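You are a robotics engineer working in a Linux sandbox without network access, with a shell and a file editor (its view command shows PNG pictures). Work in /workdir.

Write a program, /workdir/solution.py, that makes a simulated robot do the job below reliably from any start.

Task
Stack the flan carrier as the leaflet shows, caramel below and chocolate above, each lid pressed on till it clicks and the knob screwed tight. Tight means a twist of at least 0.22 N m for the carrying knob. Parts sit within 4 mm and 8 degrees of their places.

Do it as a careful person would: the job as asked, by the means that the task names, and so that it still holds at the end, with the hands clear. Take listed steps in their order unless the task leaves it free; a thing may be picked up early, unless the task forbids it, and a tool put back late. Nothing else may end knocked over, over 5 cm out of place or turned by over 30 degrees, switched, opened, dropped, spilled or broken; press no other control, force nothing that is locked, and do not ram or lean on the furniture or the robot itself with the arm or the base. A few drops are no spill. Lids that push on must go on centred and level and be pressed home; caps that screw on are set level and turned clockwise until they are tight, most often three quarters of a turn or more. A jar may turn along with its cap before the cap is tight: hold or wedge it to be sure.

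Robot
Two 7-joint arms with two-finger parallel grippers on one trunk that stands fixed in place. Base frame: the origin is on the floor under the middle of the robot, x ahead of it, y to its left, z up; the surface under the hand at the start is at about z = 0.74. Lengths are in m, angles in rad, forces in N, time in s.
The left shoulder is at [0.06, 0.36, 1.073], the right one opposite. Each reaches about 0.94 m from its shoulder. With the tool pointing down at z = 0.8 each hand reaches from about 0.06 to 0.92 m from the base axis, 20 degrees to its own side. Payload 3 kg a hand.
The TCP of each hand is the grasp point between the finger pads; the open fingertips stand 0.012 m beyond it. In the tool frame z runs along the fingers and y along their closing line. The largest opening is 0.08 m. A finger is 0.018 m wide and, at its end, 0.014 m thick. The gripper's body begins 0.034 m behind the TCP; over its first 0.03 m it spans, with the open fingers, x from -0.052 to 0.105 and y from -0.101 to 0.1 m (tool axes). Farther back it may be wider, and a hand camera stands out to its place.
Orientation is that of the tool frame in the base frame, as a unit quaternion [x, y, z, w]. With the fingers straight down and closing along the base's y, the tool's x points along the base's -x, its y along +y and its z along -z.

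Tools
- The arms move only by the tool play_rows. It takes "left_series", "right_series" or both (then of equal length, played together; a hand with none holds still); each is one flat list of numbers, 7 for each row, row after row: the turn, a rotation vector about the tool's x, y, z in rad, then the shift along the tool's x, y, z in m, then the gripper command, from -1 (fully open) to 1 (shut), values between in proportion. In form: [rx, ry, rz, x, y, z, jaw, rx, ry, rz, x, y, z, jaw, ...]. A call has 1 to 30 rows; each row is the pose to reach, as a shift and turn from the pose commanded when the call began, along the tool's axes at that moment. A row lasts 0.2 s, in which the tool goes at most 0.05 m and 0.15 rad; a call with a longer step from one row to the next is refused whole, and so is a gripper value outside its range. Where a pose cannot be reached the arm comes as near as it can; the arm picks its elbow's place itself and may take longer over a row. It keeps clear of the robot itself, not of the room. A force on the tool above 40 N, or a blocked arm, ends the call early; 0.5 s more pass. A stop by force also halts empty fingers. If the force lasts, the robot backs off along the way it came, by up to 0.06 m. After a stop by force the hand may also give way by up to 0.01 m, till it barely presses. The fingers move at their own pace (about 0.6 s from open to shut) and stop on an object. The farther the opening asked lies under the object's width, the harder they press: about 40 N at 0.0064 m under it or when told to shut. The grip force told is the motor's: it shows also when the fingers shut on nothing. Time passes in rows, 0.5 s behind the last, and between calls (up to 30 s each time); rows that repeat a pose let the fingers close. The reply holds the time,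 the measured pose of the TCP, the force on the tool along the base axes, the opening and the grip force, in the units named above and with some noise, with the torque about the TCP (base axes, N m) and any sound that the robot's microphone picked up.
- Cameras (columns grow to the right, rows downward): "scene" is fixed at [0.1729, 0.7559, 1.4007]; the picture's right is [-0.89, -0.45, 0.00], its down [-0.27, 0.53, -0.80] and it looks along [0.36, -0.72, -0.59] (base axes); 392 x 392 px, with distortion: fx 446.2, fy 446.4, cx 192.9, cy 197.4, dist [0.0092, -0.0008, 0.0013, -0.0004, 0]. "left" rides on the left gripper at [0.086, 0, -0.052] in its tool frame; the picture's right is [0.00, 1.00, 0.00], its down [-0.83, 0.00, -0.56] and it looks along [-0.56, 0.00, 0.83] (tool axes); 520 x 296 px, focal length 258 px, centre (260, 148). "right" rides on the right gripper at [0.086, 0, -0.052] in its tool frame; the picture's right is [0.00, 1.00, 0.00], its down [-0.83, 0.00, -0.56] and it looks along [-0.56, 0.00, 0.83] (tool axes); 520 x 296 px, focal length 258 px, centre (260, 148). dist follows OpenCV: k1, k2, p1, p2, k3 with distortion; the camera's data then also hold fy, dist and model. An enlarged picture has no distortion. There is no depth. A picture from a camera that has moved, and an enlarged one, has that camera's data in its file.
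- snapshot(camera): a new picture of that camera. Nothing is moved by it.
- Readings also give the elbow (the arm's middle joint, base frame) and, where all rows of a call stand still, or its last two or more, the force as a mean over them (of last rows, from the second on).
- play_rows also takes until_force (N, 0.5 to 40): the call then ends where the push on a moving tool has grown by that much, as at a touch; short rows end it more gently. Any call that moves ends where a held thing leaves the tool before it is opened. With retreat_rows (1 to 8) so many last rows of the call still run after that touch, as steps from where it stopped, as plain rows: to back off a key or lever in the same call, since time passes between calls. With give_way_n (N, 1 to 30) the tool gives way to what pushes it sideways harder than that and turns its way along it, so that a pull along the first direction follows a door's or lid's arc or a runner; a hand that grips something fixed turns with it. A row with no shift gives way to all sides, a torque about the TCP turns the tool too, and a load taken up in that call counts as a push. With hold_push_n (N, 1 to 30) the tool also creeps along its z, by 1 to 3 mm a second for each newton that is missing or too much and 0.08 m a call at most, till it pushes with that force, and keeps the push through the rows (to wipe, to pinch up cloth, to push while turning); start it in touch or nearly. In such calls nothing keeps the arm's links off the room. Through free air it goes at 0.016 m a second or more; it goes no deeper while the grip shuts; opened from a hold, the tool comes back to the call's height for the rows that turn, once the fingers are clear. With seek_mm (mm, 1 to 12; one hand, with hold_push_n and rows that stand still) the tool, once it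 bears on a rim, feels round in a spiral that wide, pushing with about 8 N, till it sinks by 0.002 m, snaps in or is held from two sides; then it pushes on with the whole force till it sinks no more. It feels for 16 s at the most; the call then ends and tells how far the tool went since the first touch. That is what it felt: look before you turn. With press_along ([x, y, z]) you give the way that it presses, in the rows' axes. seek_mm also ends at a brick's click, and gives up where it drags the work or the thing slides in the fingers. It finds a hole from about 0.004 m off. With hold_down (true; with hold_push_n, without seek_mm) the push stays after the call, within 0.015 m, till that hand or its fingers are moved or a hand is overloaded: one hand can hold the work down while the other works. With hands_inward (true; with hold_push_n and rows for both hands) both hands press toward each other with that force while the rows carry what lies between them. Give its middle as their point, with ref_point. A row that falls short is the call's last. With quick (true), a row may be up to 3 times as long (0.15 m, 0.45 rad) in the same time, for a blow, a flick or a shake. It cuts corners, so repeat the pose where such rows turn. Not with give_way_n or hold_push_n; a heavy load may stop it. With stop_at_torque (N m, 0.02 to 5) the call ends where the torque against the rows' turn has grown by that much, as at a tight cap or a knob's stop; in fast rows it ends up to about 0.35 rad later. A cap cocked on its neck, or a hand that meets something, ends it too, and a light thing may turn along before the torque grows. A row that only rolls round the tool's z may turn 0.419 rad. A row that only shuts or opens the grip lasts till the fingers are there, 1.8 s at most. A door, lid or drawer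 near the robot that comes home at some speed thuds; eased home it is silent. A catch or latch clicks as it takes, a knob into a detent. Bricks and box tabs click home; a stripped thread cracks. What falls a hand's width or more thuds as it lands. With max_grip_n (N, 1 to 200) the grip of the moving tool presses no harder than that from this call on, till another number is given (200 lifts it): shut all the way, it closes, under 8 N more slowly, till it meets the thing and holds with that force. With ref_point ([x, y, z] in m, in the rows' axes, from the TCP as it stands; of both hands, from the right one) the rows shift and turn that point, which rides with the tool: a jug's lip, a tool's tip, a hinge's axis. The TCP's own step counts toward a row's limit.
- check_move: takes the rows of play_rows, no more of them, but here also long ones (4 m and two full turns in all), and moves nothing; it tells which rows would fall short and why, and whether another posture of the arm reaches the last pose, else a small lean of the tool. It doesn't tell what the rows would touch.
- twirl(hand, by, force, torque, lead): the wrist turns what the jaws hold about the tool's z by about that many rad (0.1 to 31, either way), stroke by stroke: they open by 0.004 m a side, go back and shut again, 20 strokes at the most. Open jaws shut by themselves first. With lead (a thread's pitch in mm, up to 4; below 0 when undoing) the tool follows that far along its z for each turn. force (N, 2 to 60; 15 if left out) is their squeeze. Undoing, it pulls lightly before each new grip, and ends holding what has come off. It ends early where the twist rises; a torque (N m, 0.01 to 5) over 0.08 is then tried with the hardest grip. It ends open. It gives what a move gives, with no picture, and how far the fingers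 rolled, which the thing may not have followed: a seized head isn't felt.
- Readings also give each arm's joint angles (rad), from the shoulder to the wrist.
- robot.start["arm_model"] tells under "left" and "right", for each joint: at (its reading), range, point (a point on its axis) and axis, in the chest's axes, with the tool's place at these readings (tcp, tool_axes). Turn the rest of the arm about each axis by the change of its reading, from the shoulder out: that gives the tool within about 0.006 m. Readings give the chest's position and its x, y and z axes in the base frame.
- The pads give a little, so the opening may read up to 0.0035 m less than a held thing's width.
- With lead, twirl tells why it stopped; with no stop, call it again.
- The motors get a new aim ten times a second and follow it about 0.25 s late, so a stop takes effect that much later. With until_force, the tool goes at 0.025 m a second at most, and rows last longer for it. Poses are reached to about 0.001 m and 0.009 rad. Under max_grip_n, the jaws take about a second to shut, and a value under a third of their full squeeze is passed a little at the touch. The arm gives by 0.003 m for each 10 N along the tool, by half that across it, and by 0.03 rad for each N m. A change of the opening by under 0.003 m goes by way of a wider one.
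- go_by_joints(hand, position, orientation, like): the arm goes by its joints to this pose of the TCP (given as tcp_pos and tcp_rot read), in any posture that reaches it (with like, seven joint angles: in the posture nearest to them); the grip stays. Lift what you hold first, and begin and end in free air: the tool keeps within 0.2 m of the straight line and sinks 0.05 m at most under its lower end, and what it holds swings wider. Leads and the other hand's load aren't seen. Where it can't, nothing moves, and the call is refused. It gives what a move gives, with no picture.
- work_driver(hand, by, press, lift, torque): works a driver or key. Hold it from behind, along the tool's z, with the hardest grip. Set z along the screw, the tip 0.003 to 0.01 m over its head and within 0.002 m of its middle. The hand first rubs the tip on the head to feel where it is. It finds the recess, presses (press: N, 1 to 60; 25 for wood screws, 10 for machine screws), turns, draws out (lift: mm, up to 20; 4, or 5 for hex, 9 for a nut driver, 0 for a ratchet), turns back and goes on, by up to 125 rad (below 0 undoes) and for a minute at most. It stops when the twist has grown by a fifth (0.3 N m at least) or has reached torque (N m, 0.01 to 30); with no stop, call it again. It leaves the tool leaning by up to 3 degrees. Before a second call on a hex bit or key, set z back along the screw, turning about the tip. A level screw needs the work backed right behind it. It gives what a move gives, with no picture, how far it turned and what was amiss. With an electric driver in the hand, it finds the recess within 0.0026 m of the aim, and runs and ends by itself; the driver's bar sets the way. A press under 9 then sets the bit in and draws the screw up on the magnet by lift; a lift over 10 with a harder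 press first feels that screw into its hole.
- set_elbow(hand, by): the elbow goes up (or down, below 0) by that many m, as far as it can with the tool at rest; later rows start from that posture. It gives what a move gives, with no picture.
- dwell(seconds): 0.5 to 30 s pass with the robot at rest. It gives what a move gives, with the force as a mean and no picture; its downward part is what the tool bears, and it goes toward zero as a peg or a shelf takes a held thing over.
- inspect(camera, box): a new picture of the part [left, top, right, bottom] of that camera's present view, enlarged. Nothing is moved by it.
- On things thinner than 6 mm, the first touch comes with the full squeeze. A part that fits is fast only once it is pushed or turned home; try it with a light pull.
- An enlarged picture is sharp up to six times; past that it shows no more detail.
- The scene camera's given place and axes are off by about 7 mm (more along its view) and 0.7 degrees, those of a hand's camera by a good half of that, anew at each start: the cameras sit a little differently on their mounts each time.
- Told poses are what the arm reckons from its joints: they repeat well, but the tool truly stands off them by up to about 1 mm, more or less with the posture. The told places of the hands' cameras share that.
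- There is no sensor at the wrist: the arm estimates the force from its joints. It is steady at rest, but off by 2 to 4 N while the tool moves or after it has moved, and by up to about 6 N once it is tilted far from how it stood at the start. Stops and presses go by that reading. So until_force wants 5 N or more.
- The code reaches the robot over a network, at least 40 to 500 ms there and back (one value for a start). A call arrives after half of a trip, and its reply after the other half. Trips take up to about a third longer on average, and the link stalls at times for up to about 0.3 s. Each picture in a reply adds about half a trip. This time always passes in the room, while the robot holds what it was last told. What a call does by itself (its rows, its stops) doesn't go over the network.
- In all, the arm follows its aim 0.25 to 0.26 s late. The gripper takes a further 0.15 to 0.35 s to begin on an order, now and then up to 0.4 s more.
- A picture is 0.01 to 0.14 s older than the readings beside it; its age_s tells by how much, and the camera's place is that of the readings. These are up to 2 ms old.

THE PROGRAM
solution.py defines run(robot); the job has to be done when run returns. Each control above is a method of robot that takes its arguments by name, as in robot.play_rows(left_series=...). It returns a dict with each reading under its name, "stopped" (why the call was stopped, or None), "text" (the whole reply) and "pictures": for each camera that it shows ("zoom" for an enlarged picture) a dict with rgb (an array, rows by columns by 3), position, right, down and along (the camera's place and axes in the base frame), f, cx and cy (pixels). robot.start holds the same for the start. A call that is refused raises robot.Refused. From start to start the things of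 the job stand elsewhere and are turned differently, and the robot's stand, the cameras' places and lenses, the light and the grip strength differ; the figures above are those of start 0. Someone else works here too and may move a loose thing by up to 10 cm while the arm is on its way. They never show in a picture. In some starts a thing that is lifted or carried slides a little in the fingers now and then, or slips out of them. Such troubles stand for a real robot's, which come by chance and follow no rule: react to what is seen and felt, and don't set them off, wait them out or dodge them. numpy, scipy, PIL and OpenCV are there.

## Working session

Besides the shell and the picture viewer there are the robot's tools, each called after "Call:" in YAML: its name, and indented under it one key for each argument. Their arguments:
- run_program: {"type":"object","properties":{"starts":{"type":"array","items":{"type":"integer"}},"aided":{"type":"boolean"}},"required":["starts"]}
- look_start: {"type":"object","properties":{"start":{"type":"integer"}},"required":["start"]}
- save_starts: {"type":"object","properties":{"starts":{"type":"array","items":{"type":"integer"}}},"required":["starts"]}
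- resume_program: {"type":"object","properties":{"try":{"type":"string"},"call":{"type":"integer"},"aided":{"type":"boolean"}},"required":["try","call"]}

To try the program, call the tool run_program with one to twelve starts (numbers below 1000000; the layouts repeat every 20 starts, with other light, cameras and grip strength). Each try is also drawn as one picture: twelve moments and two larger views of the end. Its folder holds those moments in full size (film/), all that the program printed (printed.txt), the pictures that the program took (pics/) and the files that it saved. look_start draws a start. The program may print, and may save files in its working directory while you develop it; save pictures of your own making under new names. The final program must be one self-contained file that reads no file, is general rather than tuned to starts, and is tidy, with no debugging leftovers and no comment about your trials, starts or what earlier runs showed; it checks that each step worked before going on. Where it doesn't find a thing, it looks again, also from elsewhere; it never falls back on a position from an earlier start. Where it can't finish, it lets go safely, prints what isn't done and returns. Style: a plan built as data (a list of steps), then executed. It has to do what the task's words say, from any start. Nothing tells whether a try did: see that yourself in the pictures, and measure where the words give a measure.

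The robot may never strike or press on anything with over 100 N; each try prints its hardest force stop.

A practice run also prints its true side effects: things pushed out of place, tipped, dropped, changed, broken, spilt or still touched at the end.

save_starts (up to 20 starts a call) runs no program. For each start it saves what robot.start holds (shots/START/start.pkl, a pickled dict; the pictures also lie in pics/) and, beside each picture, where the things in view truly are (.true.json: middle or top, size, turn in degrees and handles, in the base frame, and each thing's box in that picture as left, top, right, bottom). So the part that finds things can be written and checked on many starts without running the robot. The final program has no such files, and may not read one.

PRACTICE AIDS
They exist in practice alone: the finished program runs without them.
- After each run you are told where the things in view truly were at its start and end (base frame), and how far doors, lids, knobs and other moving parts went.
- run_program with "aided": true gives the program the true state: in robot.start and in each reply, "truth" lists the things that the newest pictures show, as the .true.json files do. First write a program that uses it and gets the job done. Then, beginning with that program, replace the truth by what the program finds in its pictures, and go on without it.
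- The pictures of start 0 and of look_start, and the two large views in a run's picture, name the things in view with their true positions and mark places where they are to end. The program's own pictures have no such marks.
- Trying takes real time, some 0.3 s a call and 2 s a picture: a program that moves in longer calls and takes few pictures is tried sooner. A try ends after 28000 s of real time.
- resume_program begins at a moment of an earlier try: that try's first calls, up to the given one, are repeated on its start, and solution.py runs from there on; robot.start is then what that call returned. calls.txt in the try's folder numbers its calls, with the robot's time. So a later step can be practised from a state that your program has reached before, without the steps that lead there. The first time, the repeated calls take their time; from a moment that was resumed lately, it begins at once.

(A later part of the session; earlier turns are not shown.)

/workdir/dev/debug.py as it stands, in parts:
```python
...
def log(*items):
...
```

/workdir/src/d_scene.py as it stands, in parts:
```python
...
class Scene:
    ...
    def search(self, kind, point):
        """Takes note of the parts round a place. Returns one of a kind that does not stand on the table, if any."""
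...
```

Call:
run_program:
  starts: [0,1,2,3,4,5,6,7,8,9,10,11]
  aided: true

```text
start 0: the program ran to its end; ended at 2736 s after 976 calls; force stops 0; side effects: none; picture: runs/027_start0/film.png
truly, at the start (base frame, m): flan carrier base middle [0.59, 0.08, 0.808], turned -90.0 degrees; short spacer middle [0.532, -0.252, 0.75], turned 169.0 degrees; cup rack middle [0.468, 0.312, 0.751], turned -1.0 degrees; caramel flan cup middle [0.38, 0.074, 0.76], turned -141.0 degrees; caramel flan cup middle [0.596, -0.101, 0.76], turned 7.0 degrees; caramel flan cup middle [0.605, 0.239, 0.76], turned -79.0 degrees; long spacer middle [0.537, -0.115, 0.76], turned 93.0 degrees; cup rack middle [0.687, 0.356, 0.751], turned 2.0 degrees; chocolate flan cup middle [0.455, 0.169, 0.76], turned 131.0 degrees; chocolate flan cup middle [0.467, 0.058, 0.76], turned -107.0 degrees; chocolate flan cup middle [0.708, 0.209, 0.76], turned -54.0 degrees; thick washer middle [0.39, -0.144, 0.744], turned 24.0 degrees; flan lid middle [0.725, -0.2, 0.751], turned -14.0 degrees; flan lid middle [0.427, -0.05, 0.751], turned -79.0 degrees; flan lid middle [0.389, -0.227, 0.751], turned 164.0 degrees; flan lid middle [0.495, -0.192, 0.751], turned -89.0 degrees
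truly, at the end (base frame, m): flan carrier base middle [0.589, 0.08, 0.808], turned -90.0 degrees; short spacer middle [0.589, 0.081, 0.758], turned -111.0 degrees; cup rack middle [0.595, 0.069, 0.779], turned 28.0 degrees; caramel flan cup middle [0.542, 0.082, 0.772], turned -100.0 degrees; caramel flan cup middle [0.615, 0.122, 0.772], turned 45.0 degrees; caramel flan cup middle [0.613, 0.038, 0.772], turned -18.0 degrees; long spacer middle [0.589, 0.079, 0.81], turned 121.0 degrees; cup rack middle [0.595, 0.069, 0.842], turned 29.0 degrees; chocolate flan cup middle [0.614, 0.121, 0.833], turned -180.0 degrees; chocolate flan cup middle [0.542, 0.081, 0.833], turned -123.0 degrees; chocolate flan cup middle [0.744, 0.167, 0.767], turned -129.0 degrees; thick washer middle [0.39, -0.144, 0.744], turned 24.0 degrees; flan lid middle [0.615, 0.122, 0.797], turned 3.0 degrees; flan lid middle [0.613, 0.038, 0.797], turned -105.0 degrees; flan lid middle [0.542, 0.082, 0.797], turned -160.0 degrees; flan lid middle [0.495, -0.192, 0.751], turned -89.0 degrees
thread rack: the rack slipped out of the fingers
seat chocolate cup: the chocolate cup slipped out of the fingers
seat chocolate cup: the fallen chocolate cup could not be gripped
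seat chocolate cup: the fallen chocolate cup could not be gripped
seat chocolate cup: the fallen chocolate cup could not be gripped
seat chocolate cup: no chocolate cup was found that a hand can get at
seat chocolate cup: the fallen chocolate cup could not be gripped
seat chocolate cup: the fallen chocolate cup could not be gripped
FAILED seat chocolate cup

start 1: the program ran to its end; ended at 1273 s after 623 calls; force stops 0; side effects: none; picture: runs/027_start1/film.png
truly, at the start (base frame, m): flan carrier base middle [0.566, 0.119, 0.808], turned -85.0 degrees; short spacer middle [0.489, -0.199, 0.75], turned -136.0 degrees; cup rack middle [0.481, 0.402, 0.751], turned -82.0 degrees; caramel flan cup middle [0.412, 0.278, 0.76], turned -84.0 degrees; caramel flan cup middle [0.712, 0.009, 0.76], turned -28.0 degrees; caramel flan cup middle [0.636, 0.262, 0.76], turned 56.0 degrees; long spacer middle [0.417, -0.144, 0.76], turned 125.0 degrees; cup rack middle [0.69, 0.449, 0.751], turned 165.0 degrees; chocolate flan cup middle [0.542, 0.262, 0.76], turned -74.0 degrees; chocolate flan cup middle [0.528, -0.014, 0.76], turned 178.0 degrees; chocolate flan cup middle [0.716, 0.269, 0.76], turned -89.0 degrees; thick washer middle [0.409, -0.202, 0.744], turned 177.0 degrees; flan lid middle [0.685, -0.097, 0.751], turned -91.0 degrees; flan lid middle [0.396, -0.007, 0.751], turned -65.0 degrees; flan lid middle [0.606, -0.198, 0.751], turned -81.0 degrees; flan lid middle [0.623, -0.017, 0.751], turned -94.0 degrees
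truly, at the end (base frame, m): flan carrier base middle [0.565, 0.12, 0.808], turned -85.0 degrees; short spacer middle [0.565, 0.12, 0.758], turned 16.0 degrees; cup rack middle [0.555, 0.113, 0.779], turned -53.0 degrees; caramel flan cup middle [0.559, 0.166, 0.772], turned -157.0 degrees; caramel flan cup middle [0.527, 0.092, 0.772], turned -14.0 degrees; long spacer middle [0.565, 0.12, 0.81], turned 87.0 degrees; cup rack middle [0.553, 0.117, 0.841], turned -72.0 degrees; chocolate flan cup middle [0.575, 0.168, 0.834], turned 144.0 degrees; chocolate flan cup middle [0.519, 0.105, 0.834], turned -178.0 degrees; chocolate flan cup middle [0.601, 0.089, 0.834], turned -126.0 degrees; thick washer middle [0.565, 0.12, 0.856], turned 144.0 degrees; flan lid middle [0.609, 0.102, 0.797], turned 95.0 degrees; flan lid middle [0.559, 0.166, 0.797], turned -54.0 degrees; flan lid middle [0.527, 0.092, 0.797], turned -74.0 degrees; flan lid middle [0.601, 0.089, 0.859], turned 123.0 degrees; flan lid middle [0.519, 0.105, 0.859], turned 136.0 degrees
thread short spacer: the short spacer slipped out of the fingers
thread short spacer: the short spacer slipped out of the fingers
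press yellow lid: the yellow lid slipped out of the fingers
thread rack: the rack slipped out of the fingers
seat chocolate cup: the chocolate cup would not go on
press red lid: the red lid slid in the fingers

start 2: the program ran to its end; ended at 877 s after 454 calls; force stops 0; side effects: none; picture: runs/027_start2/film.png
truly, at the start (base frame, m): flan carrier base middle [0.64, 0.18, 0.808], turned -90.0 degrees; short spacer middle [0.523, -0.087, 0.75], turned -93.0 degrees; cup rack middle [0.518, 0.466, 0.751], turned -55.0 degrees; caramel flan cup middle [0.459, 0.32, 0.76], turned -96.0 degrees; caramel flan cup middle [0.68, -0.112, 0.76], turned 136.0 degrees; caramel flan cup middle [0.745, 0.317, 0.76], turned -89.0 degrees; long spacer middle [0.509, -0.15, 0.76], turned 108.0 degrees; cup rack middle [0.768, 0.495, 0.751], turned -105.0 degrees; chocolate flan cup middle [0.624, 0.321, 0.76], turned -90.0 degrees; chocolate flan cup middle [0.534, 0.045, 0.76], turned -102.0 degrees; chocolate flan cup middle [0.769, 0.175, 0.76], turned -109.0 degrees; thick washer middle [0.595, -0.118, 0.744], turned -146.0 degrees; flan lid middle [0.752, 0.008, 0.751], turned -120.0 degrees; flan lid middle [0.491, 0.229, 0.751], turned -11.0 degrees; flan lid middle [0.647, 0.008, 0.751], turned 167.0 degrees; flan lid middle [0.499, 0.135, 0.751], turned -25.0 degrees
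truly, at the end (base frame, m): flan carrier base middle [0.641, 0.179, 0.808], turned -90.0 degrees; cup rack middle [0.651, 0.184, 0.779], turned 118.0 degrees; caramel flan cup middle [0.638, 0.132, 0.772], turned 156.0 degrees; caramel flan cup middle [0.682, 0.201, 0.772], turned -128.0 degrees; caramel flan cup middle [0.6, 0.204, 0.772], turned -53.0 degrees; long spacer middle [0.641, 0.178, 0.81], turned -127.0 degrees; cup rack middle [0.631, 0.186, 0.841], turned -128.0 degrees; chocolate flan cup middle [0.684, 0.196, 0.834], turned -53.0 degrees; chocolate flan cup middle [0.634, 0.131, 0.834], turned -119.0 degrees; chocolate flan cup middle [0.602, 0.207, 0.834], turned -158.0 degrees; thick washer middle [0.641, 0.178, 0.856], turned -143.0 degrees; flan lid middle [0.6, 0.204, 0.797], turned -63.0 degrees; flan lid middle [0.638, 0.132, 0.797], turned 69.0 degrees; flan lid middle [0.682, 0.201, 0.797], turned -168.0 degrees; flan lid middle [0.684, 0.196, 0.859], turned -37.0 degrees; flan lid middle [0.602, 0.207, 0.859], turned -56.0 degrees
thread short spacer: the short spacer slipped out of the fingers
press yellow lid: the yellow lid slipped out of the fingers
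thread rack: the rack slipped out of the fingers
seat chocolate cup: the chocolate cup slipped out of the fingers

start 3: the program ran to its end; ended at 3290 s after 1126 calls; force stops 1, the hardest at 40 N; side effects: none; picture: runs/027_start3/film.png
truly, at the start (base frame, m): flan carrier base middle [0.595, 0.18, 0.808], turned -89.0 degrees; short spacer middle [0.389, 0.248, 0.75], turned 6.0 degrees; cup rack middle [0.444, 0.463, 0.751], turned 67.0 degrees; caramel flan cup middle [0.437, 0.312, 0.76], turned 8.0 degrees; caramel flan cup middle [0.61, 0.034, 0.76], turned -55.0 degrees; caramel flan cup middle [0.643, 0.321, 0.76], turned -119.0 degrees; long spacer middle [0.662, -0.06, 0.76], turned -116.0 degrees; cup rack middle [0.645, 0.478, 0.751], turned -55.0 degrees; chocolate flan cup middle [0.513, 0.321, 0.76], turned -87.0 degrees; chocolate flan cup middle [0.456, 0.158, 0.76], turned -128.0 degrees; chocolate flan cup middle [0.724, 0.271, 0.76], turned 90.0 degrees; thick washer middle [0.602, -0.055, 0.744], turned 22.0 degrees; flan lid middle [0.503, -0.148, 0.751], turned 96.0 degrees; flan lid middle [0.397, -0.061, 0.751], turned -20.0 degrees; flan lid middle [0.804, -0.131, 0.751], turned 26.0 degrees; flan lid middle [0.491, -0.064, 0.751], turned 9.0 degrees
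truly, at the end (base frame, m): flan carrier base middle [0.596, 0.181, 0.808], turned -89.0 degrees; cup rack middle [0.602, 0.17, 0.779], turned 28.0 degrees; caramel flan cup middle [0.547, 0.182, 0.772], turned -101.0 degrees; caramel flan cup middle [0.621, 0.22, 0.772], turned 77.0 degrees; caramel flan cup middle [0.618, 0.138, 0.772], turned -176.0 degrees; cup rack middle [0.588, 0.19, 0.841], turned -139.0 degrees; chocolate flan cup middle [0.565, 0.218, 0.834], turned 145.0 degrees; chocolate flan cup middle [0.643, 0.189, 0.834], turned -43.0 degrees; chocolate flan cup middle [0.581, 0.136, 0.834], turned 16.0 degrees; thick washer middle [0.596, 0.18, 0.856], turned 10.0 degrees; flan lid middle [0.548, 0.182, 0.797], turned 43.0 degrees; flan lid middle [0.621, 0.22, 0.797], turned 125.0 degrees; flan lid middle [0.618, 0.138, 0.797], turned -42.0 degrees; flan lid middle [0.565, 0.218, 0.859], turned -67.0 degrees; flan lid middle [0.581, 0.136, 0.859], turned -105.0 degrees; flan lid middle [0.643, 0.189, 0.859], turned -34.0 degrees
thread short spacer: the short spacer slipped out of the fingers
thread rack: the rack slipped out of the fingers
seat caramel cup: the caramel cup slipped out of the fingers
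seat chocolate cup: the chocolate cup would not go on
start knob: the knob slipped out of the fingers
start knob: the fallen knob could not be gripped
start knob: no knob was found that a hand can get at
start knob: the fallen knob could not be gripped
start knob: the fallen knob could not be gripped
start knob: no knob could be gripped
FAILED start knob

start 4: the program ran to its end; ended at 659 s after 395 calls; force stops 0; side effects: dr plug tipped; dr plug was pushed out of place; picture: runs/027_start4/film.png
truly, at the start (base frame, m): flan carrier base middle [0.703, 0.031, 0.808], turned -103.0 degrees; short spacer middle [0.443, -0.018, 0.75], turned 88.0 degrees; cup rack middle [0.492, 0.3, 0.751], turned 119.0 degrees; caramel flan cup middle [0.402, 0.059, 0.76], turned -124.0 degrees; caramel flan cup middle [0.661, 0.203, 0.76], turned -84.0 degrees; caramel flan cup middle [0.543, 0.025, 0.76], turned -98.0 degrees; long spacer middle [0.55, -0.056, 0.76], turned -139.0 degrees; cup rack middle [0.727, 0.338, 0.751], turned -1.0 degrees; chocolate flan cup middle [0.542, 0.147, 0.76], turned 136.0 degrees; chocolate flan cup middle [0.52, -0.297, 0.76], turned -42.0 degrees; chocolate flan cup middle [0.746, 0.171, 0.76], turned -92.0 degrees; thick washer middle [0.443, -0.212, 0.744], turned -158.0 degrees; flan lid middle [0.735, -0.243, 0.751], turned -178.0 degrees; flan lid middle [0.473, -0.124, 0.751], turned -112.0 degrees; flan lid middle [0.568, -0.137, 0.751], turned -105.0 degrees; flan lid middle [0.435, -0.314, 0.751], turned -94.0 degrees
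truly, at the end (base frame, m): flan carrier base middle [0.703, 0.031, 0.808], turned -103.0 degrees; short spacer middle [0.598, -0.023, 0.749], turned -164.0 degrees; cup rack middle [0.492, 0.3, 0.751], turned 119.0 degrees; caramel flan cup middle [0.402, 0.059, 0.76], turned -124.0 degrees; caramel flan cup middle [0.661, 0.203, 0.76], turned -84.0 degrees; caramel flan cup middle [0.543, 0.025, 0.76], turned -98.0 degrees; long spacer middle [0.552, -0.056, 0.76], turned -139.0 degrees; cup rack middle [0.727, 0.338, 0.751], turned -1.0 degrees; chocolate flan cup middle [0.542, 0.147, 0.76], turned 136.0 degrees; chocolate flan cup middle [0.52, -0.297, 0.76], turned -42.0 degrees; chocolate flan cup middle [0.746, 0.171, 0.76], turned -92.0 degrees; thick washer middle [0.443, -0.212, 0.744], turned -158.0 degrees; flan lid middle [0.735, -0.243, 0.751], turned -178.0 degrees; flan lid middle [0.473, -0.124, 0.751], turned -112.0 degrees; flan lid middle [0.568, -0.137, 0.751], turned -105.0 degrees; flan lid middle [0.435, -0.314, 0.751], turned -94.0 degrees
thread short spacer: the short spacer slipped out of the fingers
thread short spacer: the fallen short spacer could not be gripped
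thread short spacer: the short spacer would not go on
thread short spacer: the short spacer would not go on
thread short spacer: the short spacer would not go on
thread short spacer: the short spacer would not go on
FAILED thread short spacer

start 5: the program ran to its end; ended at 1146 s after 525 calls; force stops 0; side effects: none; picture: runs/027_start5/film.png
truly, at the start (base frame, m): flan carrier base middle [0.599, 0.071, 0.808], turned -96.0 degrees; short spacer middle [0.442, -0.227, 0.75], turned 109.0 degrees; cup rack middle [0.532, 0.368, 0.751], turned -99.0 degrees; caramel flan cup middle [0.52, 0.238, 0.76], turned -1.0 degrees; caramel flan cup middle [0.774, 0.016, 0.76], turned 84.0 degrees; caramel flan cup middle [0.469, 0.071, 0.76], turned 170.0 degrees; long spacer middle [0.611, -0.063, 0.76], turned -28.0 degrees; cup rack middle [0.736, 0.386, 0.751], turned 9.0 degrees; chocolate flan cup middle [0.644, 0.216, 0.76], turned 99.0 degrees; chocolate flan cup middle [0.526, -0.21, 0.76], turned -6.0 degrees; chocolate flan cup middle [0.773, 0.205, 0.76], turned -113.0 degrees; thick washer middle [0.543, -0.048, 0.744], turned -179.0 degrees; flan lid middle [0.781, -0.071, 0.751], turned -86.0 degrees; flan lid middle [0.456, -0.081, 0.751], turned 115.0 degrees; flan lid middle [0.646, -0.24, 0.751], turned 41.0 degrees; flan lid middle [0.547, -0.128, 0.751], turned -7.0 degrees
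truly, at the end (base frame, m): flan carrier base middle [0.598, 0.073, 0.808], turned -96.0 degrees; cup rack middle [0.603, 0.085, 0.779], turned 157.0 degrees; caramel flan cup middle [0.55, 0.068, 0.772], turned 141.0 degrees; caramel flan cup middle [0.616, 0.119, 0.772], turned 160.0 degrees; long spacer middle [0.598, 0.073, 0.81], turned -79.0 degrees; cup rack middle [0.586, 0.072, 0.841], turned -83.0 degrees; chocolate flan cup middle [0.617, 0.117, 0.834], turned -75.0 degrees; chocolate flan cup middle [0.627, 0.035, 0.834], turned -130.0 degrees; chocolate flan cup middle [0.551, 0.067, 0.834], turned -138.0 degrees; thick washer middle [0.598, 0.073, 0.856], turned 123.0 degrees; flan lid middle [0.55, 0.068, 0.797], turned -38.0 degrees; flan lid middle [0.626, 0.036, 0.797], turned 178.0 degrees; flan lid middle [0.616, 0.119, 0.797], turned 6.0 degrees; flan lid middle [0.617, 0.117, 0.859], turned -54.0 degrees; flan lid middle [0.627, 0.035, 0.859], turned -161.0 degrees; flan lid middle [0.551, 0.067, 0.859], turned 84.0 degrees
thread rack: the rack slipped out of the fingers
seat caramel cup: the caramel cup slipped out of the fingers
thread long spacer: the long spacer slipped out of the fingers
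seat chocolate cup: the chocolate cup slipped out of the fingers
start knob: the knob slipped out of the fingers

start 6: the program ran to its end; ended at 869 s after 445 calls; force stops 0; side effects: none; picture: runs/027_start6/film.png
truly, at the start (base frame, m): flan carrier base middle [0.54, 0.08, 0.808], turned -90.0 degrees; short spacer middle [0.587, -0.116, 0.75], turned -162.0 degrees; cup rack middle [0.424, 0.355, 0.751], turned -87.0 degrees; caramel flan cup middle [0.67, 0.052, 0.76], turned 118.0 degrees; caramel flan cup middle [0.667, -0.164, 0.76], turned 133.0 degrees; caramel flan cup middle [0.526, 0.226, 0.76], turned -152.0 degrees; long spacer middle [0.742, -0.161, 0.76], turned -179.0 degrees; cup rack middle [0.698, 0.393, 0.751], turned -91.0 degrees; chocolate flan cup middle [0.391, 0.174, 0.76], turned 139.0 degrees; chocolate flan cup middle [0.452, -0.058, 0.76], turned -177.0 degrees; chocolate flan cup middle [0.637, 0.258, 0.76], turned 134.0 degrees; thick washer middle [0.366, 0.084, 0.744], turned 68.0 degrees; flan lid middle [0.511, -0.152, 0.751], turned 2.0 degrees; flan lid middle [0.408, -0.226, 0.751], turned -15.0 degrees; flan lid middle [0.5, -0.235, 0.751], turned 84.0 degrees; flan lid middle [0.659, -0.069, 0.751], turned -125.0 degrees
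truly, at the end (base frame, m): flan carrier base middle [0.541, 0.079, 0.808], turned -90.0 degrees; short spacer middle [0.541, 0.079, 0.758], turned -96.0 degrees; cup rack middle [0.529, 0.076, 0.779], turned -79.0 degrees; caramel flan cup middle [0.572, 0.043, 0.772], turned 75.0 degrees; caramel flan cup middle [0.493, 0.069, 0.772], turned 64.0 degrees; caramel flan cup middle [0.555, 0.124, 0.772], turned 67.0 degrees; long spacer middle [0.541, 0.079, 0.81], turned -143.0 degrees; cup rack middle [0.529, 0.08, 0.841], turned -96.0 degrees; chocolate flan cup middle [0.493, 0.083, 0.834], turned 114.0 degrees; chocolate flan cup middle [0.561, 0.034, 0.834], turned 65.0 degrees; chocolate flan cup middle [0.569, 0.118, 0.834], turned 176.0 degrees; thick washer middle [0.541, 0.078, 0.856], turned 80.0 degrees; flan lid middle [0.572, 0.043, 0.797], turned -20.0 degrees; flan lid middle [0.555, 0.124, 0.797], turned -28.0 degrees; flan lid middle [0.493, 0.069, 0.797], turned 150.0 degrees; flan lid middle [0.493, 0.083, 0.859], turned -117.0 degrees
thread short spacer: the short spacer slipped out of the fingers
seat caramel cup: the caramel cup slipped out of the fingers
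thread long spacer: the long spacer slipped out of the fingers
thread rack: the rack slipped out of the fingers

start 7: the program ran to its end; ended at 2441 s after 1129 calls; force stops 0; side effects: dr plug was pushed out of place; picture: runs/027_start7/film.png
truly, at the start (base frame, m): flan carrier base middle [0.54, 0.121, 0.808], turned -84.0 degrees; short spacer middle [0.424, 0.205, 0.75], turned 90.0 degrees; cup rack middle [0.406, 0.407, 0.751], turned 4.0 degrees; caramel flan cup middle [0.377, 0.264, 0.76], turned -178.0 degrees; caramel flan cup middle [0.536, -0.119, 0.76], turned 69.0 degrees; caramel flan cup middle [0.546, 0.34, 0.76], turned 157.0 degrees; long spacer middle [0.344, -0.136, 0.76], turned -130.0 degrees; cup rack middle [0.693, 0.404, 0.751], turned -5.0 degrees; chocolate flan cup middle [0.457, 0.266, 0.76], turned -90.0 degrees; chocolate flan cup middle [0.333, -0.205, 0.76], turned -133.0 degrees; chocolate flan cup middle [0.641, 0.261, 0.76], turned -27.0 degrees; thick washer middle [0.392, 0.098, 0.744], turned -54.0 degrees; flan lid middle [0.673, -0.049, 0.751], turned -112.0 degrees; flan lid middle [0.36, 0.18, 0.751], turned 169.0 degrees; flan lid middle [0.367, -0.002, 0.751], turned 29.0 degrees; flan lid middle [0.435, -0.166, 0.751], turned -55.0 degrees
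truly, at the end (base frame, m): flan carrier base middle [0.541, 0.121, 0.808], turned -83.0 degrees; cup rack middle [0.531, 0.127, 0.779], turned -121.0 degrees; caramel flan cup middle [0.54, 0.074, 0.772], turned 55.0 degrees; long spacer middle [0.54, 0.121, 0.81], turned 175.0 degrees; cup rack middle [0.54, 0.109, 0.841], turned -5.0 degrees; chocolate flan cup middle [0.536, 0.074, 0.834], turned -55.0 degrees; chocolate flan cup middle [0.584, 0.142, 0.834], turned 5.0 degrees; thick washer middle [0.541, 0.121, 0.856], turned -74.0 degrees; flan lid middle [0.499, 0.146, 0.797], turned -102.0 degrees; flan lid middle [0.54, 0.074, 0.797], turned 100.0 degrees; flan lid middle [0.582, 0.144, 0.798], turned 38.0 degrees; flan lid middle [0.536, 0.074, 0.859], turned -30.0 degrees; flan lid middle [0.584, 0.142, 0.86], turned -126.0 degrees; flan lid middle [0.501, 0.149, 0.859], turned -137.0 degrees; carrying knob middle [0.541, 0.121, 0.894], turned -86.0 degrees; cup divider middle [0.515, 0.577, 0.794], turned -90.0 degrees
thread short spacer: the short spacer slipped out of the fingers
thread short spacer: the short spacer slid in the fingers
thread short spacer: no short spacer could be gripped
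thread rack: the rack slipped out of the fingers
thread rack: the rack slipped out of the fingers
seat caramel cup: the caramel cup slipped out of the fingers
seat caramel cup: the caramel cup slipped out of the fingers
seat caramel cup: the caramel cup slipped out of the fingers
press yellow lid: the yellow lid slid in the fingers
thread rack: the rack slipped out of the fingers

start 8: the program ran to its end; ended at 693 s after 385 calls; force stops 0; side effects: none; picture: runs/027_start8/film.png
truly, at the start (base frame, m): flan carrier base middle [0.54, 0.13, 0.808], turned -90.0 degrees; short spacer middle [0.327, 0.019, 0.75], turned 74.0 degrees; cup rack middle [0.394, 0.4, 0.751], turned 83.0 degrees; caramel flan cup middle [0.605, 0.306, 0.76], turned 174.0 degrees; caramel flan cup middle [0.517, -0.011, 0.76], turned -153.0 degrees; caramel flan cup middle [0.68, 0.313, 0.76], turned 2.0 degrees; long spacer middle [0.431, -0.203, 0.76], turned -156.0 degrees; cup rack middle [0.59, 0.443, 0.751], turned 95.0 degrees; chocolate flan cup middle [0.4, 0.172, 0.76], turned -28.0 degrees; chocolate flan cup middle [0.391, 0.268, 0.76], turned -148.0 degrees; chocolate flan cup middle [0.665, 0.175, 0.76], turned -168.0 degrees; thick washer middle [0.377, -0.149, 0.744], turned -45.0 degrees; flan lid middle [0.506, -0.106, 0.751], turned -12.0 degrees; flan lid middle [0.611, -0.102, 0.751], turned 103.0 degrees; flan lid middle [0.541, -0.2, 0.751], turned -37.0 degrees; flan lid middle [0.822, -0.143, 0.751], turned 179.0 degrees
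truly, at the end (base frame, m): flan carrier base middle [0.54, 0.13, 0.808], turned -90.0 degrees; cup rack middle [0.546, 0.119, 0.779], turned 29.0 degrees; caramel flan cup middle [0.565, 0.17, 0.772], turned -148.0 degrees; long spacer middle [0.54, 0.129, 0.81], turned -93.0 degrees; cup rack middle [0.551, 0.124, 0.841], turned 59.0 degrees; chocolate flan cup middle [0.541, 0.178, 0.834], turned 34.0 degrees; chocolate flan cup middle [0.582, 0.106, 0.834], turned -159.0 degrees; chocolate flan cup middle [0.499, 0.106, 0.834], turned -70.0 degrees; thick washer middle [0.54, 0.13, 0.856], turned -56.0 degrees; flan lid middle [0.565, 0.17, 0.797], turned -16.0 degrees; flan lid middle [0.563, 0.088, 0.797], turned 20.0 degrees; flan lid middle [0.493, 0.131, 0.797], turned 26.0 degrees; flan lid middle [0.499, 0.106, 0.859], turned 156.0 degrees; flan lid middle [0.542, 0.178, 0.859], turned -86.0 degrees; flan lid middle [0.582, 0.106, 0.859], turned 48.0 degrees; carrying knob middle [0.54, 0.13, 0.894], turned -143.0 degrees
thread short spacer: the short spacer slipped out of the fingers
thread long spacer: the long spacer slipped out of the fingers
seat chocolate cup: the chocolate cup slipped out of the fingers
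seat chocolate cup: the chocolate cup slipped out of the fingers

start 9: the program ran to its end; ended at 1890 s after 850 calls; force stops 0; side effects: none; picture: runs/027_start9/film.png
truly, at the start (base frame, m): flan carrier base middle [0.586, 0.177, 0.808], turned -89.0 degrees; short spacer middle [0.702, -0.164, 0.75], turned 30.0 degrees; cup rack middle [0.483, 0.487, 0.751], turned -103.0 degrees; caramel flan cup middle [0.38, 0.163, 0.76], turned 0.0 degrees; caramel flan cup middle [0.519, -0.133, 0.76], turned -179.0 degrees; caramel flan cup middle [0.51, 0.319, 0.76], turned -61.0 degrees; long spacer middle [0.429, -0.171, 0.76], turned 37.0 degrees; cup rack middle [0.775, 0.505, 0.751], turned -169.0 degrees; chocolate flan cup middle [0.704, 0.349, 0.76], turned 141.0 degrees; chocolate flan cup middle [0.426, 0.281, 0.76], turned -168.0 degrees; chocolate flan cup middle [0.603, 0.345, 0.76], turned -125.0 degrees; thick washer middle [0.443, -0.127, 0.744], turned 95.0 degrees; flan lid middle [0.711, -0.031, 0.751], turned 106.0 degrees; flan lid middle [0.497, 0.003, 0.751], turned -175.0 degrees; flan lid middle [0.824, -0.11, 0.751], turned -163.0 degrees; flan lid middle [0.602, -0.039, 0.751], turned 103.0 degrees
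truly, at the end (base frame, m): flan carrier base middle [0.59, 0.171, 0.808], turned -89.0 degrees; short spacer middle [0.59, 0.171, 0.758], turned 33.0 degrees; cup rack middle [0.585, 0.16, 0.779], turned -26.0 degrees; caramel flan cup middle [0.563, 0.211, 0.772], turned 101.0 degrees; caramel flan cup middle [0.569, 0.128, 0.772], turned 62.0 degrees; caramel flan cup middle [0.638, 0.174, 0.772], turned -31.0 degrees; long spacer middle [0.59, 0.171, 0.81], turned 132.0 degrees; cup rack middle [0.584, 0.181, 0.841], turned -147.0 degrees; chocolate flan cup middle [0.567, 0.128, 0.834], turned 49.0 degrees; chocolate flan cup middle [0.565, 0.21, 0.834], turned 178.0 degrees; chocolate flan cup middle [0.639, 0.173, 0.834], turned -70.0 degrees; thick washer middle [0.59, 0.171, 0.856], turned 88.0 degrees; flan lid middle [0.563, 0.211, 0.797], turned 153.0 degrees; flan lid middle [0.638, 0.174, 0.797], turned 157.0 degrees; flan lid middle [0.569, 0.128, 0.797], turned -149.0 degrees; flan lid middle [0.567, 0.128, 0.859], turned 73.0 degrees
seat caramel cup: the caramel cup slipped out of the fingers
press yellow lid: the yellow lid slipped out of the fingers
thread long spacer: the long spacer slipped out of the fingers
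thread long spacer: no long spacer could be gripped
press red lid: the red lid slipped out of the fingers

start 10: the program ran to its end; ended at 1798 s after 682 calls; force stops 0; side effects: none; picture: runs/027_start10/film.png
truly, at the start (base frame, m): flan carrier base middle [0.64, 0.13, 0.808], turned -90.0 degrees; short spacer middle [0.521, -0.223, 0.75], turned 156.0 degrees; cup rack middle [0.489, 0.437, 0.751], turned -3.0 degrees; caramel flan cup middle [0.454, 0.252, 0.76], turned -113.0 degrees; caramel flan cup middle [0.646, -0.003, 0.76], turned 156.0 degrees; caramel flan cup middle [0.667, 0.251, 0.76], turned -88.0 degrees; long spacer middle [0.458, -0.184, 0.76], turned -60.0 degrees; cup rack middle [0.702, 0.392, 0.751], turned -83.0 degrees; chocolate flan cup middle [0.542, 0.292, 0.76], turned -65.0 degrees; chocolate flan cup middle [0.644, -0.102, 0.76], turned -132.0 degrees; chocolate flan cup middle [0.781, 0.247, 0.76], turned 94.0 degrees; thick washer middle [0.469, 0.07, 0.744], turned -161.0 degrees; flan lid middle [0.758, -0.084, 0.751], turned -56.0 degrees; flan lid middle [0.438, -0.041, 0.751], turned 156.0 degrees; flan lid middle [0.874, -0.181, 0.751], turned -83.0 degrees; flan lid middle [0.536, -0.119, 0.751], turned 117.0 degrees
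truly, at the end (base frame, m): flan carrier base middle [0.642, 0.132, 0.808], turned -90.0 degrees; short spacer middle [0.642, 0.132, 0.758], turned -79.0 degrees; cup rack middle [0.63, 0.134, 0.779], turned -104.0 degrees; caramel flan cup middle [0.655, 0.086, 0.772], turned 173.0 degrees; caramel flan cup middle [0.596, 0.143, 0.772], turned 134.0 degrees; caramel flan cup middle [0.675, 0.165, 0.772], turned 21.0 degrees; long spacer middle [0.642, 0.132, 0.81], turned -92.0 degrees; cup rack middle [0.63, 0.132, 0.841], turned -90.0 degrees; chocolate flan cup middle [0.666, 0.172, 0.834], turned -44.0 degrees; chocolate flan cup middle [0.595, 0.133, 0.834], turned -7.0 degrees; chocolate flan cup middle [0.665, 0.091, 0.834], turned 25.0 degrees; thick washer middle [0.469, 0.07, 0.744], turned -161.0 degrees; flan lid middle [0.596, 0.143, 0.797], turned -14.0 degrees; flan lid middle [0.655, 0.086, 0.797], turned 11.0 degrees; flan lid middle [0.675, 0.165, 0.798], turned 37.0 degrees; flan lid middle [0.586, 0.056, 0.751], turned 173.0 degrees
thread short spacer: the short spacer slipped out of the fingers
seat caramel cup: the caramel cup slipped out of the fingers
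press yellow lid: the yellow lid slipped out of the fingers
seat chocolate cup: the chocolate cup slipped out of the fingers
press red lid: the red lid slipped out of the fingers
press red lid: the fallen red lid could not be gripped
press red lid: the red lid slipped out of the fingers
press red lid: the fallen red lid could not be gripped
press red lid: the fallen red lid could not be gripped
press red lid: the fallen red lid could not be gripped
press red lid: the fallen red lid could not be gripped
press red lid: the fallen red lid could not be gripped
press red lid: the fallen red lid could not be gripped
press red lid: the fallen red lid could not be gripped
FAILED press red lid

start 11: the program ran to its end; ended at 1956 s after 827 calls; force stops 0; side effects: none; picture: runs/027_start11/film.png
truly, at the start (base frame, m): flan carrier base middle [0.59, 0.13, 0.808], turned -90.0 degrees; short spacer middle [0.533, -0.019, 0.75], turned -55.0 degrees; cup rack middle [0.467, 0.393, 0.751], turned -97.0 degrees; caramel flan cup middle [0.448, 0.154, 0.76], turned -22.0 degrees; caramel flan cup middle [0.696, 0.004, 0.76], turned -89.0 degrees; caramel flan cup middle [0.573, 0.259, 0.76], turned 94.0 degrees; long spacer middle [0.667, -0.226, 0.76], turned 59.0 degrees; cup rack middle [0.649, 0.388, 0.751], turned -100.0 degrees; chocolate flan cup middle [0.47, 0.266, 0.76], turned -84.0 degrees; chocolate flan cup middle [0.501, -0.078, 0.76], turned 174.0 degrees; chocolate flan cup middle [0.718, 0.182, 0.76], turned 20.0 degrees; thick washer middle [0.426, -0.194, 0.744], turned 130.0 degrees; flan lid middle [0.41, -0.1, 0.751], turned -24.0 degrees; flan lid middle [0.411, 0.066, 0.751], turned -74.0 degrees; flan lid middle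 [0.602, -0.194, 0.751], turned -91.0 degrees; flan lid middle [0.609, -0.02, 0.751], turned -101.0 degrees
truly, at the end (base frame, m): flan carrier base middle [0.591, 0.131, 0.808], turned -90.0 degrees; short spacer middle [0.59, 0.131, 0.758], turned 149.0 degrees; cup rack middle [0.579, 0.129, 0.779], turned -82.0 degrees; caramel flan cup middle [0.61, 0.175, 0.772], turned 47.0 degrees; caramel flan cup middle [0.62, 0.092, 0.772], turned -86.0 degrees; caramel flan cup middle [0.544, 0.124, 0.772], turned 74.0 degrees; long spacer middle [0.591, 0.13, 0.81], turned -5.0 degrees; cup rack middle [0.579, 0.128, 0.841], turned -78.0 degrees; chocolate flan cup middle [0.53, 0.257, 0.76], turned 169.0 degrees; chocolate flan cup middle [0.605, 0.176, 0.833], turned -107.0 degrees; chocolate flan cup middle [0.544, 0.12, 0.833], turned -42.0 degrees; thick washer middle [0.426, -0.194, 0.744], turned 130.0 degrees; flan lid middle [0.544, 0.124, 0.798], turned -19.0 degrees; flan lid middle [0.61, 0.175, 0.797], turned -8.0 degrees; flan lid middle [0.62, 0.092, 0.797], turned -63.0 degrees; flan lid middle [0.609, -0.02, 0.751], turned -101.0 degrees
thread short spacer: the short spacer would not go on
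thread short spacer: the short spacer slipped out of the fingers
press yellow lid: the yellow lid slipped out of the fingers
thread long spacer: the long spacer slipped out of the fingers
seat chocolate cup: the chocolate cup slipped out of the fingers
seat chocolate cup: the fallen chocolate cup could not be gripped
seat chocolate cup: the fallen chocolate cup could not be gripped
seat chocolate cup: the fallen chocolate cup could not be gripped
seat chocolate cup: the fallen chocolate cup could not be gripped
seat chocolate cup: the fallen chocolate cup could not be gripped
seat chocolate cup: the fallen chocolate cup could not be gripped
FAILED seat chocolate cup
```

```bash
cd /workdir; cat > dev/resc.py <<'E'
import sys,re
for run in sys.argv[1:]:
    print('---',run); n=0
    for l in open(f'/workdir/runs/{run}/log.txt'):
        l=l.rstrip()
        if re.search(r'\] (DROP|search|rescue|TROUBLE|down )',l) and 'slipped out' not in l:
            l=re.sub(r'^\[(\d+) \d+ \d+\]',r'\1',l)
            l=re.sub(r'search (\d) \[[^\]]*\] (\[\[.*\]\]|\[\])',r'search \1',l)
            if l.endswith('None None') and n: n+=1; continue
            if n>1: print(f'    (+{n-1} empty searches)')
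            n=int(l.endswith('None None'))
            print('  ',re.sub(r'(\.\d\d\d)\d',r'\1',l)[:150])
E
python dev/resc.py 027_start0 027_start4 027_start3 | head -120
```

```text
--- 027_start0
   71 DROP travel 8 15 rack
   95 search 4 rack@0.561,0.152,0.752 s0.93 y-12.8 T(0.7,-2.7,12.8)y16.0tilt13 13
   95 rescue left [0.560, 0.157, 0.779] [-187.0, 0.0, -5.0] 0.010
   99 rescue grip [0.559, 0.157, 0.779] 0.021
   105 down rack@0.468,0.325 s100.00 y-12.8
   294 DROP travel 4 15 chocolate cup
   308 search 4 None None
    (+6 empty searches)
   404 search 4 chocolate cup@0.367,0.110,0.766 s0.73 78
   404 rescue right [0.338, 0.109, 0.772] [3.0, -28.0, 50.0] 0.007
   408 rescue grip [0.338, 0.109, 0.772] 0.0
   410 TROUBLE the fallen chocolate cup could not be gripped
   423 search 4 None None
    (+4 empty searches)
   477 search 4 chocolate cup@0.367,0.111,0.766 s0.69 78
   477 rescue right [0.338, 0.11, 0.772] [2.0, -28.0, 50.0] 0.000
   481 rescue grip [0.339, 0.109, 0.773] 0.0
   483 TROUBLE the fallen chocolate cup could not be gripped
   500 search 4 None None
    (+8 empty searches)
   642 search 4 chocolate cup@0.364,0.122,0.774 s0.65 76
   642 rescue left [0.335, 0.118, 0.781] [8.0, -20.0, 56.0] 0.006
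   645 rescue grip [0.335, 0.119, 0.782] 0.0
   647 TROUBLE the fallen chocolate cup could not be gripped
   667 search 4 None None
    (+4 empty searches)
   741 search 4 chocolate cup@0.363,0.127,0.774 s0.61 76
   752 search 4 None None
    (+2 empty searches)
   772 TROUBLE no chocolate cup was found that a hand can get at
   790 search 4 None None
    (+4 empty searches)
   866 search 4 chocolate cup@0.367,0.111,0.766 s0.72 77
   866 rescue right [0.338, 0.109, 0.773] [4.0, -28.0, 49.0] 0.013
   872 rescue grip [0.338, 0.109, 0.773] 0.0
   874 TROUBLE the fallen chocolate cup could not be gripped
   891 search 4 None None
    (+4 empty searches)
   963 search 4 chocolate cup@0.365,0.112,0.770 s0.63 77
   963 rescue right [0.336, 0.110, 0.777] [4.0, -28.0, 49.0] 0.006
   969 rescue grip [0.336, 0.110, 0.777] 0.0
   971 TROUBLE the fallen chocolate cup could not be gripped
--- 027_start4
   51 DROP travel 5 15 short spacer
   65 search 4 short spacer@0.504,-0.050,0.749 s0.97 T(-2.1,10.4,13.6)tilt90 89
   65 rescue right [0.506, -0.060, 0.756] [101.0, -20.0, 69.0] -0.008
   71 rescue grip [0.507, -0.060, 0.793] 0.0
   73 TROUBLE the fallen short spacer could not be gripped
   96 search 4 short spacer@0.453,0.481,0.749 s0.88 82
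   96 rescue left [0.463, 0.478, 0.756] [-16.0, 28.0, -54.0] 0.018
   100 rescue grip [0.463, 0.479, 0.756] 0.024
   106 down short spacer@0.432,0.135 s100.00
   128 search 4 short spacer@0.444,0.137,0.749 s0.87 88
   128 rescue left [0.436, 0.131, 0.753] [34.0, 0.0, 88.0] 0.011
   132 rescue grip [0.436, 0.131, 0.753] 0.024
   139 down short spacer@0.459,-0.002 s100.00
   161 search 4 short spacer@0.452,-0.007,0.749 s0.84 60
   161 rescue left [0.456, 0.000, 0.754] [-115.0, 0.0, 60.0] 0.008
   165 rescue grip [0.456, -0.000, 0.755] 0.024
   171 down short spacer@0.457,-0.004 s100.00
   231 TROUBLE the short spacer would not go on
   282 TROUBLE the short spacer would not go on
   337 TROUBLE the short spacer would not go on
   386 TROUBLE the short spacer would not go on
   393 down short spacer@0.599,-0.022 s100.00
--- 027_start3
   53 DROP travel 4 22 short spacer
   69 search 4 None None
   101 DROP hover 0 5 rack
   150 DROP hover 0 13 caramel cup
   346 TROUBLE the chocolate cup would not go on
   438 DROP travel 3 13 knob
   452 search 4 knob@0.654,0.138,0.749 s0.63 56
   463 search 4 knob@0.655,0.138,0.749 s0.64 56
   477 search 4 knob@0.630,0.099,0.794 s0.67 151
   491 search 4 None None
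    (+3 empty searches)
   547 search 4 knob@0.627,0.098,0.794 s0.65 149
   561 search 4 knob@0.652,0.096,0.794 s0.60 151
   573 search 4 None None
    (+9 empty searches)
   697 search 4 knob@0.613,0.116,0.749 s0.66 62
   697 rescue left [0.650, 0.100, 0.771] [-203.0, -28.0, 34.0] 0.003
   706 rescue grip [0.650, 0.100, 0.771] 0.023
   708 TROUBLE the fallen knob could not be gripped
   720 search 4 knob@0.652,0.135,0.748 s0.62 52
   732 search 4 knob@0.628,0.098,0.794 s0.65 151
   744 search 4 knob@0.653,0.095,0.794 s0.65 151
   758 search 4 None None
    (+5 empty searches)
   826 TROUBLE no knob was found that a hand can get at
   839 search 4 knob@0.649,0.135,0.748 s0.61 52
   839 rescue left [0.651, 0.098, 0.777] [-86.0, 28.0, -24.0] 0.000
   844 rescue grip [0.652, 0.098, 0.777] 0.021
   846 TROUBLE the fallen knob could not be gripped
   857 search 4 None None
   869 search 4 knob@0.614,0.120,0.750 s0.64 67
   869 rescue left [0.65, 0.097, 0.768] [-212.0, -28.0, 39.0] 0.007
   874 rescue grip [0.650, 0.097, 0.769] 0.031
   876 TROUBLE the fallen knob could not be gripped
   888 search 4 None None
   904 search 4 knob@0.629,0.097,0.794 s0.65 151
   904 rescue left [0.649, 0.087, 0.756] [-206.0, -20.0, 131.0] 0.007
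   913 rescue grip [0.651, 0.087, 0.761] 0.036
   920 down knob@0.640,0.078 s100.00
   944 search 4 knob@0.634,0.041,0.751 s0.70 75
   944 rescue right [0.632, 0.086, 0.762] [93.0, -20.0, -95.0] 0.009
   949 rescue grip [0.633, 0.086, 0.762] 0.036
   955 down knob@0.665,0.091 s100.00
   973 search 4 knob@0.678,0.070,0.751 s0.68 74
   973 rescue right [0.655, 0.107, 0.763] [122.0, -10.0, -84.0] 0.007
   978 rescue grip [0.655, 0.107, 0.763] 0.036
   984 down knob@0.667,0.088 s100.00
   1002 search 4 knob@0.680,0.064,0.750 s0.67 74
   1002 rescue right [0.657, 0.102, 0.763] [123.0, -10.0, -84.0] 0.008
   1006 rescue grip [0.657, 0.102, 0.764] 0.036
   1011 down knob@0.665,0.086 s100.00
   1029 search 4 knob@0.680,0.060,0.751 s0.72 78
   1029 rescue right [0.656, 0.098, 0.760] [123.0, -10.0, -88.0] 0.007
```

```bash
cd /workdir && python dev/resc.py 027_start10 027_start11 027_start7 | cut -c1-130 | head -150; for s in 0 1 2 3 4 5 6 7 8 9 10 11; do echo -n "$s: $(grep -c DROP runs/027_start$s/log.txt)/$(grep -c SLIP runs/027_start$s/log.txt) $(tail -1 runs/027_start$s/log.txt | grep -o 'real.*');  "; done
```

```text
--- 027_start10
   58 DROP descent 0 25 short spacer
   151 search 4 None None
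   204 down yellow lid@0.685,-0.015 s100.00
   213 DROP travel 7 18 yellow lid
   227 search 4 yellow lid@0.752,-0.076,0.762 s0.97 151
   227 rescue right [0.753, -0.074, 0.759] [63.0, 0.0, -151.0] 0.003
   232 rescue grip [0.753, -0.074, 0.759] 0.058
   238 down yellow lid@0.752,-0.058 s100.00
   254 down yellow lid@0.685,-0.015 s100.00
   289 search 4 None None
    (+1 empty searches)
   307 search 4 yellow lid@0.760,-0.036,0.770 s0.78 149
   307 rescue right [0.760, -0.038, 0.767] [74.0, -10.0, 139.0] 0.005
   310 rescue grip [0.760, -0.037, 0.767] 0.058
   317 down yellow lid@0.613,-0.010 s100.00
   383 DROP hover 0 13 chocolate cup
   429 DROP travel 9 16 red lid
   443 search 4 red lid@0.584,0.057,0.755 s0.97 T(-1.2,1.1,15.8)tilt180 3
   443 rescue left [0.583, 0.056, 0.782] [30.0, -28.0, -25.0] -0.003
   448 rescue grip [0.583, 0.054, 0.788] 0.0
   450 TROUBLE the fallen red lid could not be gripped
   483 down red lid@0.602,-0.141 s100.00
   507 search 4 red lid@0.584,0.056,0.755 s0.92 T(-1.6,0.8,15.8)tilt180 2
   507 rescue right [0.584, 0.056, 0.783] [38.0, -28.0, -27.0] -0.001
   513 rescue grip [0.585, 0.056, 0.788] 0.0
   515 TROUBLE the fallen red lid could not be gripped
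   552 search 4 None None
   566 search 4 red lid@0.584,0.056,0.754 s0.91 T(-1.4,0.8,14.7)tilt180 1
   566 rescue right [0.584, 0.057, 0.782] [39.0, -28.0, -28.0] -0.004
   572 rescue grip [0.584, 0.057, 0.782] 0.0
   574 TROUBLE the fallen red lid could not be gripped
   588 search 4 red lid@0.584,0.056,0.755 s0.88 T(-1.6,0.7,15.1)tilt180 2
   588 rescue left [0.585, 0.056, 0.783] [30.0, -28.0, -29.0] 0.004
   591 rescue grip [0.585, 0.056, 0.782] 0.0
   593 TROUBLE the fallen red lid could not be gripped
   604 search 4 red lid@0.584,0.056,0.755 s0.87 T(-1.7,0.7,15.7)tilt180 2
   604 rescue left [0.584, 0.056, 0.783] [30.0, -28.0, -27.0] 0.004
   607 rescue grip [0.584, 0.056, 0.783] 0.0
   609 TROUBLE the fallen red lid could not be gripped
   620 search 4 red lid@0.580,0.056,0.767 s0.89 150
   620 rescue left [0.582, 0.056, 0.764] [-2.0, -20.0, -170.0] -0.009
   627 rescue grip [0.582, 0.055, 0.795] 0.0
   629 TROUBLE the fallen red lid could not be gripped
   640 search 4 red lid@0.580,0.057,0.766 s0.88 151
   651 search 4 red lid@0.584,0.051,0.770 s0.86 151
   651 rescue right [0.585, 0.053, 0.767] [88.0, -28.0, -179.0] -0.003
   657 rescue grip [0.585, 0.053, 0.859] 0.0
   659 TROUBLE the fallen red lid could not be gripped
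   673 search 4 red lid@0.584,0.056,0.753 s0.90 T(-1.3,0.8,13.9)tilt180 2
   673 rescue right [0.585, 0.057, 0.778] [38.0, -10.0, -12.0] 0.007
   677 rescue grip [0.585, 0.057, 0.778] 0.0
   679 TROUBLE the fallen red lid could not be gripped
--- 027_start11
   110 TROUBLE the short spacer would not go on
   184 search 4 short spacer@0.625,0.154,0.749 s1.00 T(-2.0,-1.1,1.0)tilt180 1
   184 rescue left [0.624, 0.154, 0.770] [-20.0, 20.0, 20.0] 0.008
   187 rescue grip [0.624, 0.154, 0.771] 0.018
   193 down short spacer@0.641,0.250 s100.00
   303 DROP travel 4 20 yellow lid
   319 search 4 None None
   385 DROP hover 0 5 long spacer
   415 DROP travel 10 16 chocolate cup
   437 search 4 None None
   471 down chocolate cup@0.671,0.259 s100.00
   502 search 4 None None
    (+2 empty searches)
   539 search 4 chocolate cup@0.368,0.128,0.766 s0.69 78
   539 rescue right [0.338, 0.128, 0.772] [1.0, -28.0, 50.0] 0.016
   543 rescue grip [0.339, 0.128, 0.773] 0.0
   545 TROUBLE the fallen chocolate cup could not be gripped
   557 search 4 None None
    (+2 empty searches)
   592 search 4 chocolate cup@0.368,0.131,0.774 s0.69 81
   592 rescue right [0.338, 0.131, 0.779] [-1.0, -28.0, 53.0] 0.022
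   598 rescue grip [0.338, 0.131, 0.779] 0.0
   600 TROUBLE the fallen chocolate cup could not be gripped
   612 search 4 None None
    (+2 empty searches)
   649 search 4 chocolate cup@0.368,0.128,0.766 s0.69 80
   649 rescue right [0.338, 0.127, 0.771] [2.0, -28.0, 52.0] 0.015
   655 rescue grip [0.338, 0.127, 0.773] 0.0
   657 TROUBLE the fallen chocolate cup could not be gripped
   669 search 4 None None
    (+2 empty searches)
   702 search 4 chocolate cup@0.367,0.129,0.774 s0.72 81
   702 rescue right [0.338, 0.130, 0.779] [-0.0, -28.0, 53.0] 0.022
   708 rescue grip [0.338, 0.13, 0.779] 0.0
   710 TROUBLE the fallen chocolate cup could not be gripped
   722 search 4 None None
    (+2 empty searches)
   759 search 4 chocolate cup@0.368,0.133,0.774 s0.67 80
   759 rescue right [0.338, 0.132, 0.779] [1.0, -28.0, 52.0] 0.023
   765 rescue grip [0.338, 0.131, 0.779] 0.0
   767 TROUBLE the fallen chocolate cup could not be gripped
   779 search 4 None None
    (+2 empty searches)
   814 search 4 chocolate cup@0.367,0.133,0.774 s0.73 81
   814 rescue right [0.337, 0.133, 0.779] [1.0, -28.0, 53.0] 0.022
   820 rescue grip [0.338, 0.133, 0.779] 0.0
   822 TROUBLE the fallen chocolate cup could not be gripped
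--- 027_start7
   55 DROP hover 0 6 short spacer
   82 search 4 short spacer@0.698,0.124,0.749 s0.86 T(-4.4,-8.7,13.6)tilt90 89
   108 search 4 short spacer@0.356,0.570,0.749 s0.86 90
   108 rescue left [0.364, 0.575, 0.756] [-147.0, -20.0, 70.0] 0.015
   115 rescue grip [0.364, 0.575, 0.755] 0.024
   121 down short spacer@0.442,0.059 s100.00
   152 search 4 short spacer@0.449,0.053,0.749 s0.85 90
   152 rescue left [0.459, 0.056, 0.755] [-165.0, -10.0, 80.0] 0.008
   157 rescue grip [0.459, 0.056, 0.755] 0.024
   163 down short spacer@0.441,0.061 s100.00
   191 down short spacer@0.431,0.169 s100.00
   191 TROUBLE the short spacer slid in the fingers
   213 search 4 short spacer@0.430,0.060,0.749 s0.84 86
   213 rescue right [0.424, 0.052, 0.755] [54.0, -10.0, 76.0] 0.006
   220 rescue grip [0.424, 0.052, 0.755] 0.023
   227 down short spacer@0.428,0.051 s100.00
   246 search 4 short spacer@0.420,0.043,0.749 s0.85 84
   246 rescue left [0.424, 0.052, 0.755] [-113.0, -10.0, 74.0] 0.011
   250 rescue grip [0.424, 0.053, 0.754] 0.023
   258 down short spacer@0.439,0.024 s100.00
   287 search 4 short spacer@0.425,0.016,0.751 s0.84 77
   287 rescue left [0.433, 0.020, 0.756] [-151.0, -20.0, 57.0] 0.010
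   292 rescue grip [0.433, 0.021, 0.756] 0.024
   298 down short spacer@0.427,0.051 s100.00
   332 search 4 short spacer@0.446,0.052,0.749 s0.85 90
   332 rescue left [0.455, 0.057, 0.755] [29.0, 10.0, -80.0] 0.018
   336 rescue grip [0.454, 0.057, 0.755] 0.024
   342 down short spacer@0.449,0.057 s100.00
   361 search 4 short spacer@0.437,0.055,0.747 s0.86 57
   361 rescue left [0.445, 0.056, 0.755] [-173.0, -10.0, 47.0] 0.016
   368 rescue grip [0.445, 0.057, 0.754] 0.024
   374 down short spacer@0.440,0.057 s100.00
   374 TROUBLE no short spacer could be gripped
   396 search 4 short spacer@0.429,0.057,0.749 s0.85 90
   396 rescue right [0.437, 0.063, 0.753] [218.0, 0.0, 90.0] 0.005
   404 rescue grip [0.436, 0.063, 0.753] 0.023
   410 down short spacer@0.455,-0.000 s100.00
   440 search 4 short spacer@0.459,-0.002,0.749 s0.83 78
   440 rescue left [0.449, -0.004, 0.755] [14.0, -10.0, 68.0] 0.015
   447 rescue grip [0.449, -0.004, 0.755] 0.024
   454 down short spacer@0.453,0.002 s100.00
   483 search 4 short spacer@0.431,0.156,0.749 s0.94 T(-3.1,-10.7,13.6)tilt90 90
   483 rescue left [0.434, 0.166, 0.753] [-104.0, 0.0, 90.0] 0.004
   488 rescue grip [0.433, 0.166, 0.753] 0.017
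   494 down short spacer@0.430,0.051 s100.00
   522 search 4 short spacer@0.453,-0.046,0.749 s0.83 79
   522 rescue left [0.450, -0.036, 0.756] [-76.0, -20.0, 59.0] 0.012
   527 rescue grip [0.450, -0.036, 0.755] 0.023
0: 2/2 real 4601s cpu 873s;  1: 4/4 real 2374s cpu 170s;  2: 4/4 real 1507s cpu 84s;  3: 4/4 real 6682s cpu 1437s;  4: 1/1 real 1145s cpu 62s;  5: 4/5 real 1961s cpu 229s;  6: 4/4 real 1543s cpu 169s;  7: 4/7 real 3744s cpu 427s;  8: 4/4 real 1152s cpu 54s;  9: 4/4 real 3238s cpu 236s;  10: 4/6 real 3189s cpu 389s;  11: 3/4 real 3079s cpu 328s;  
```

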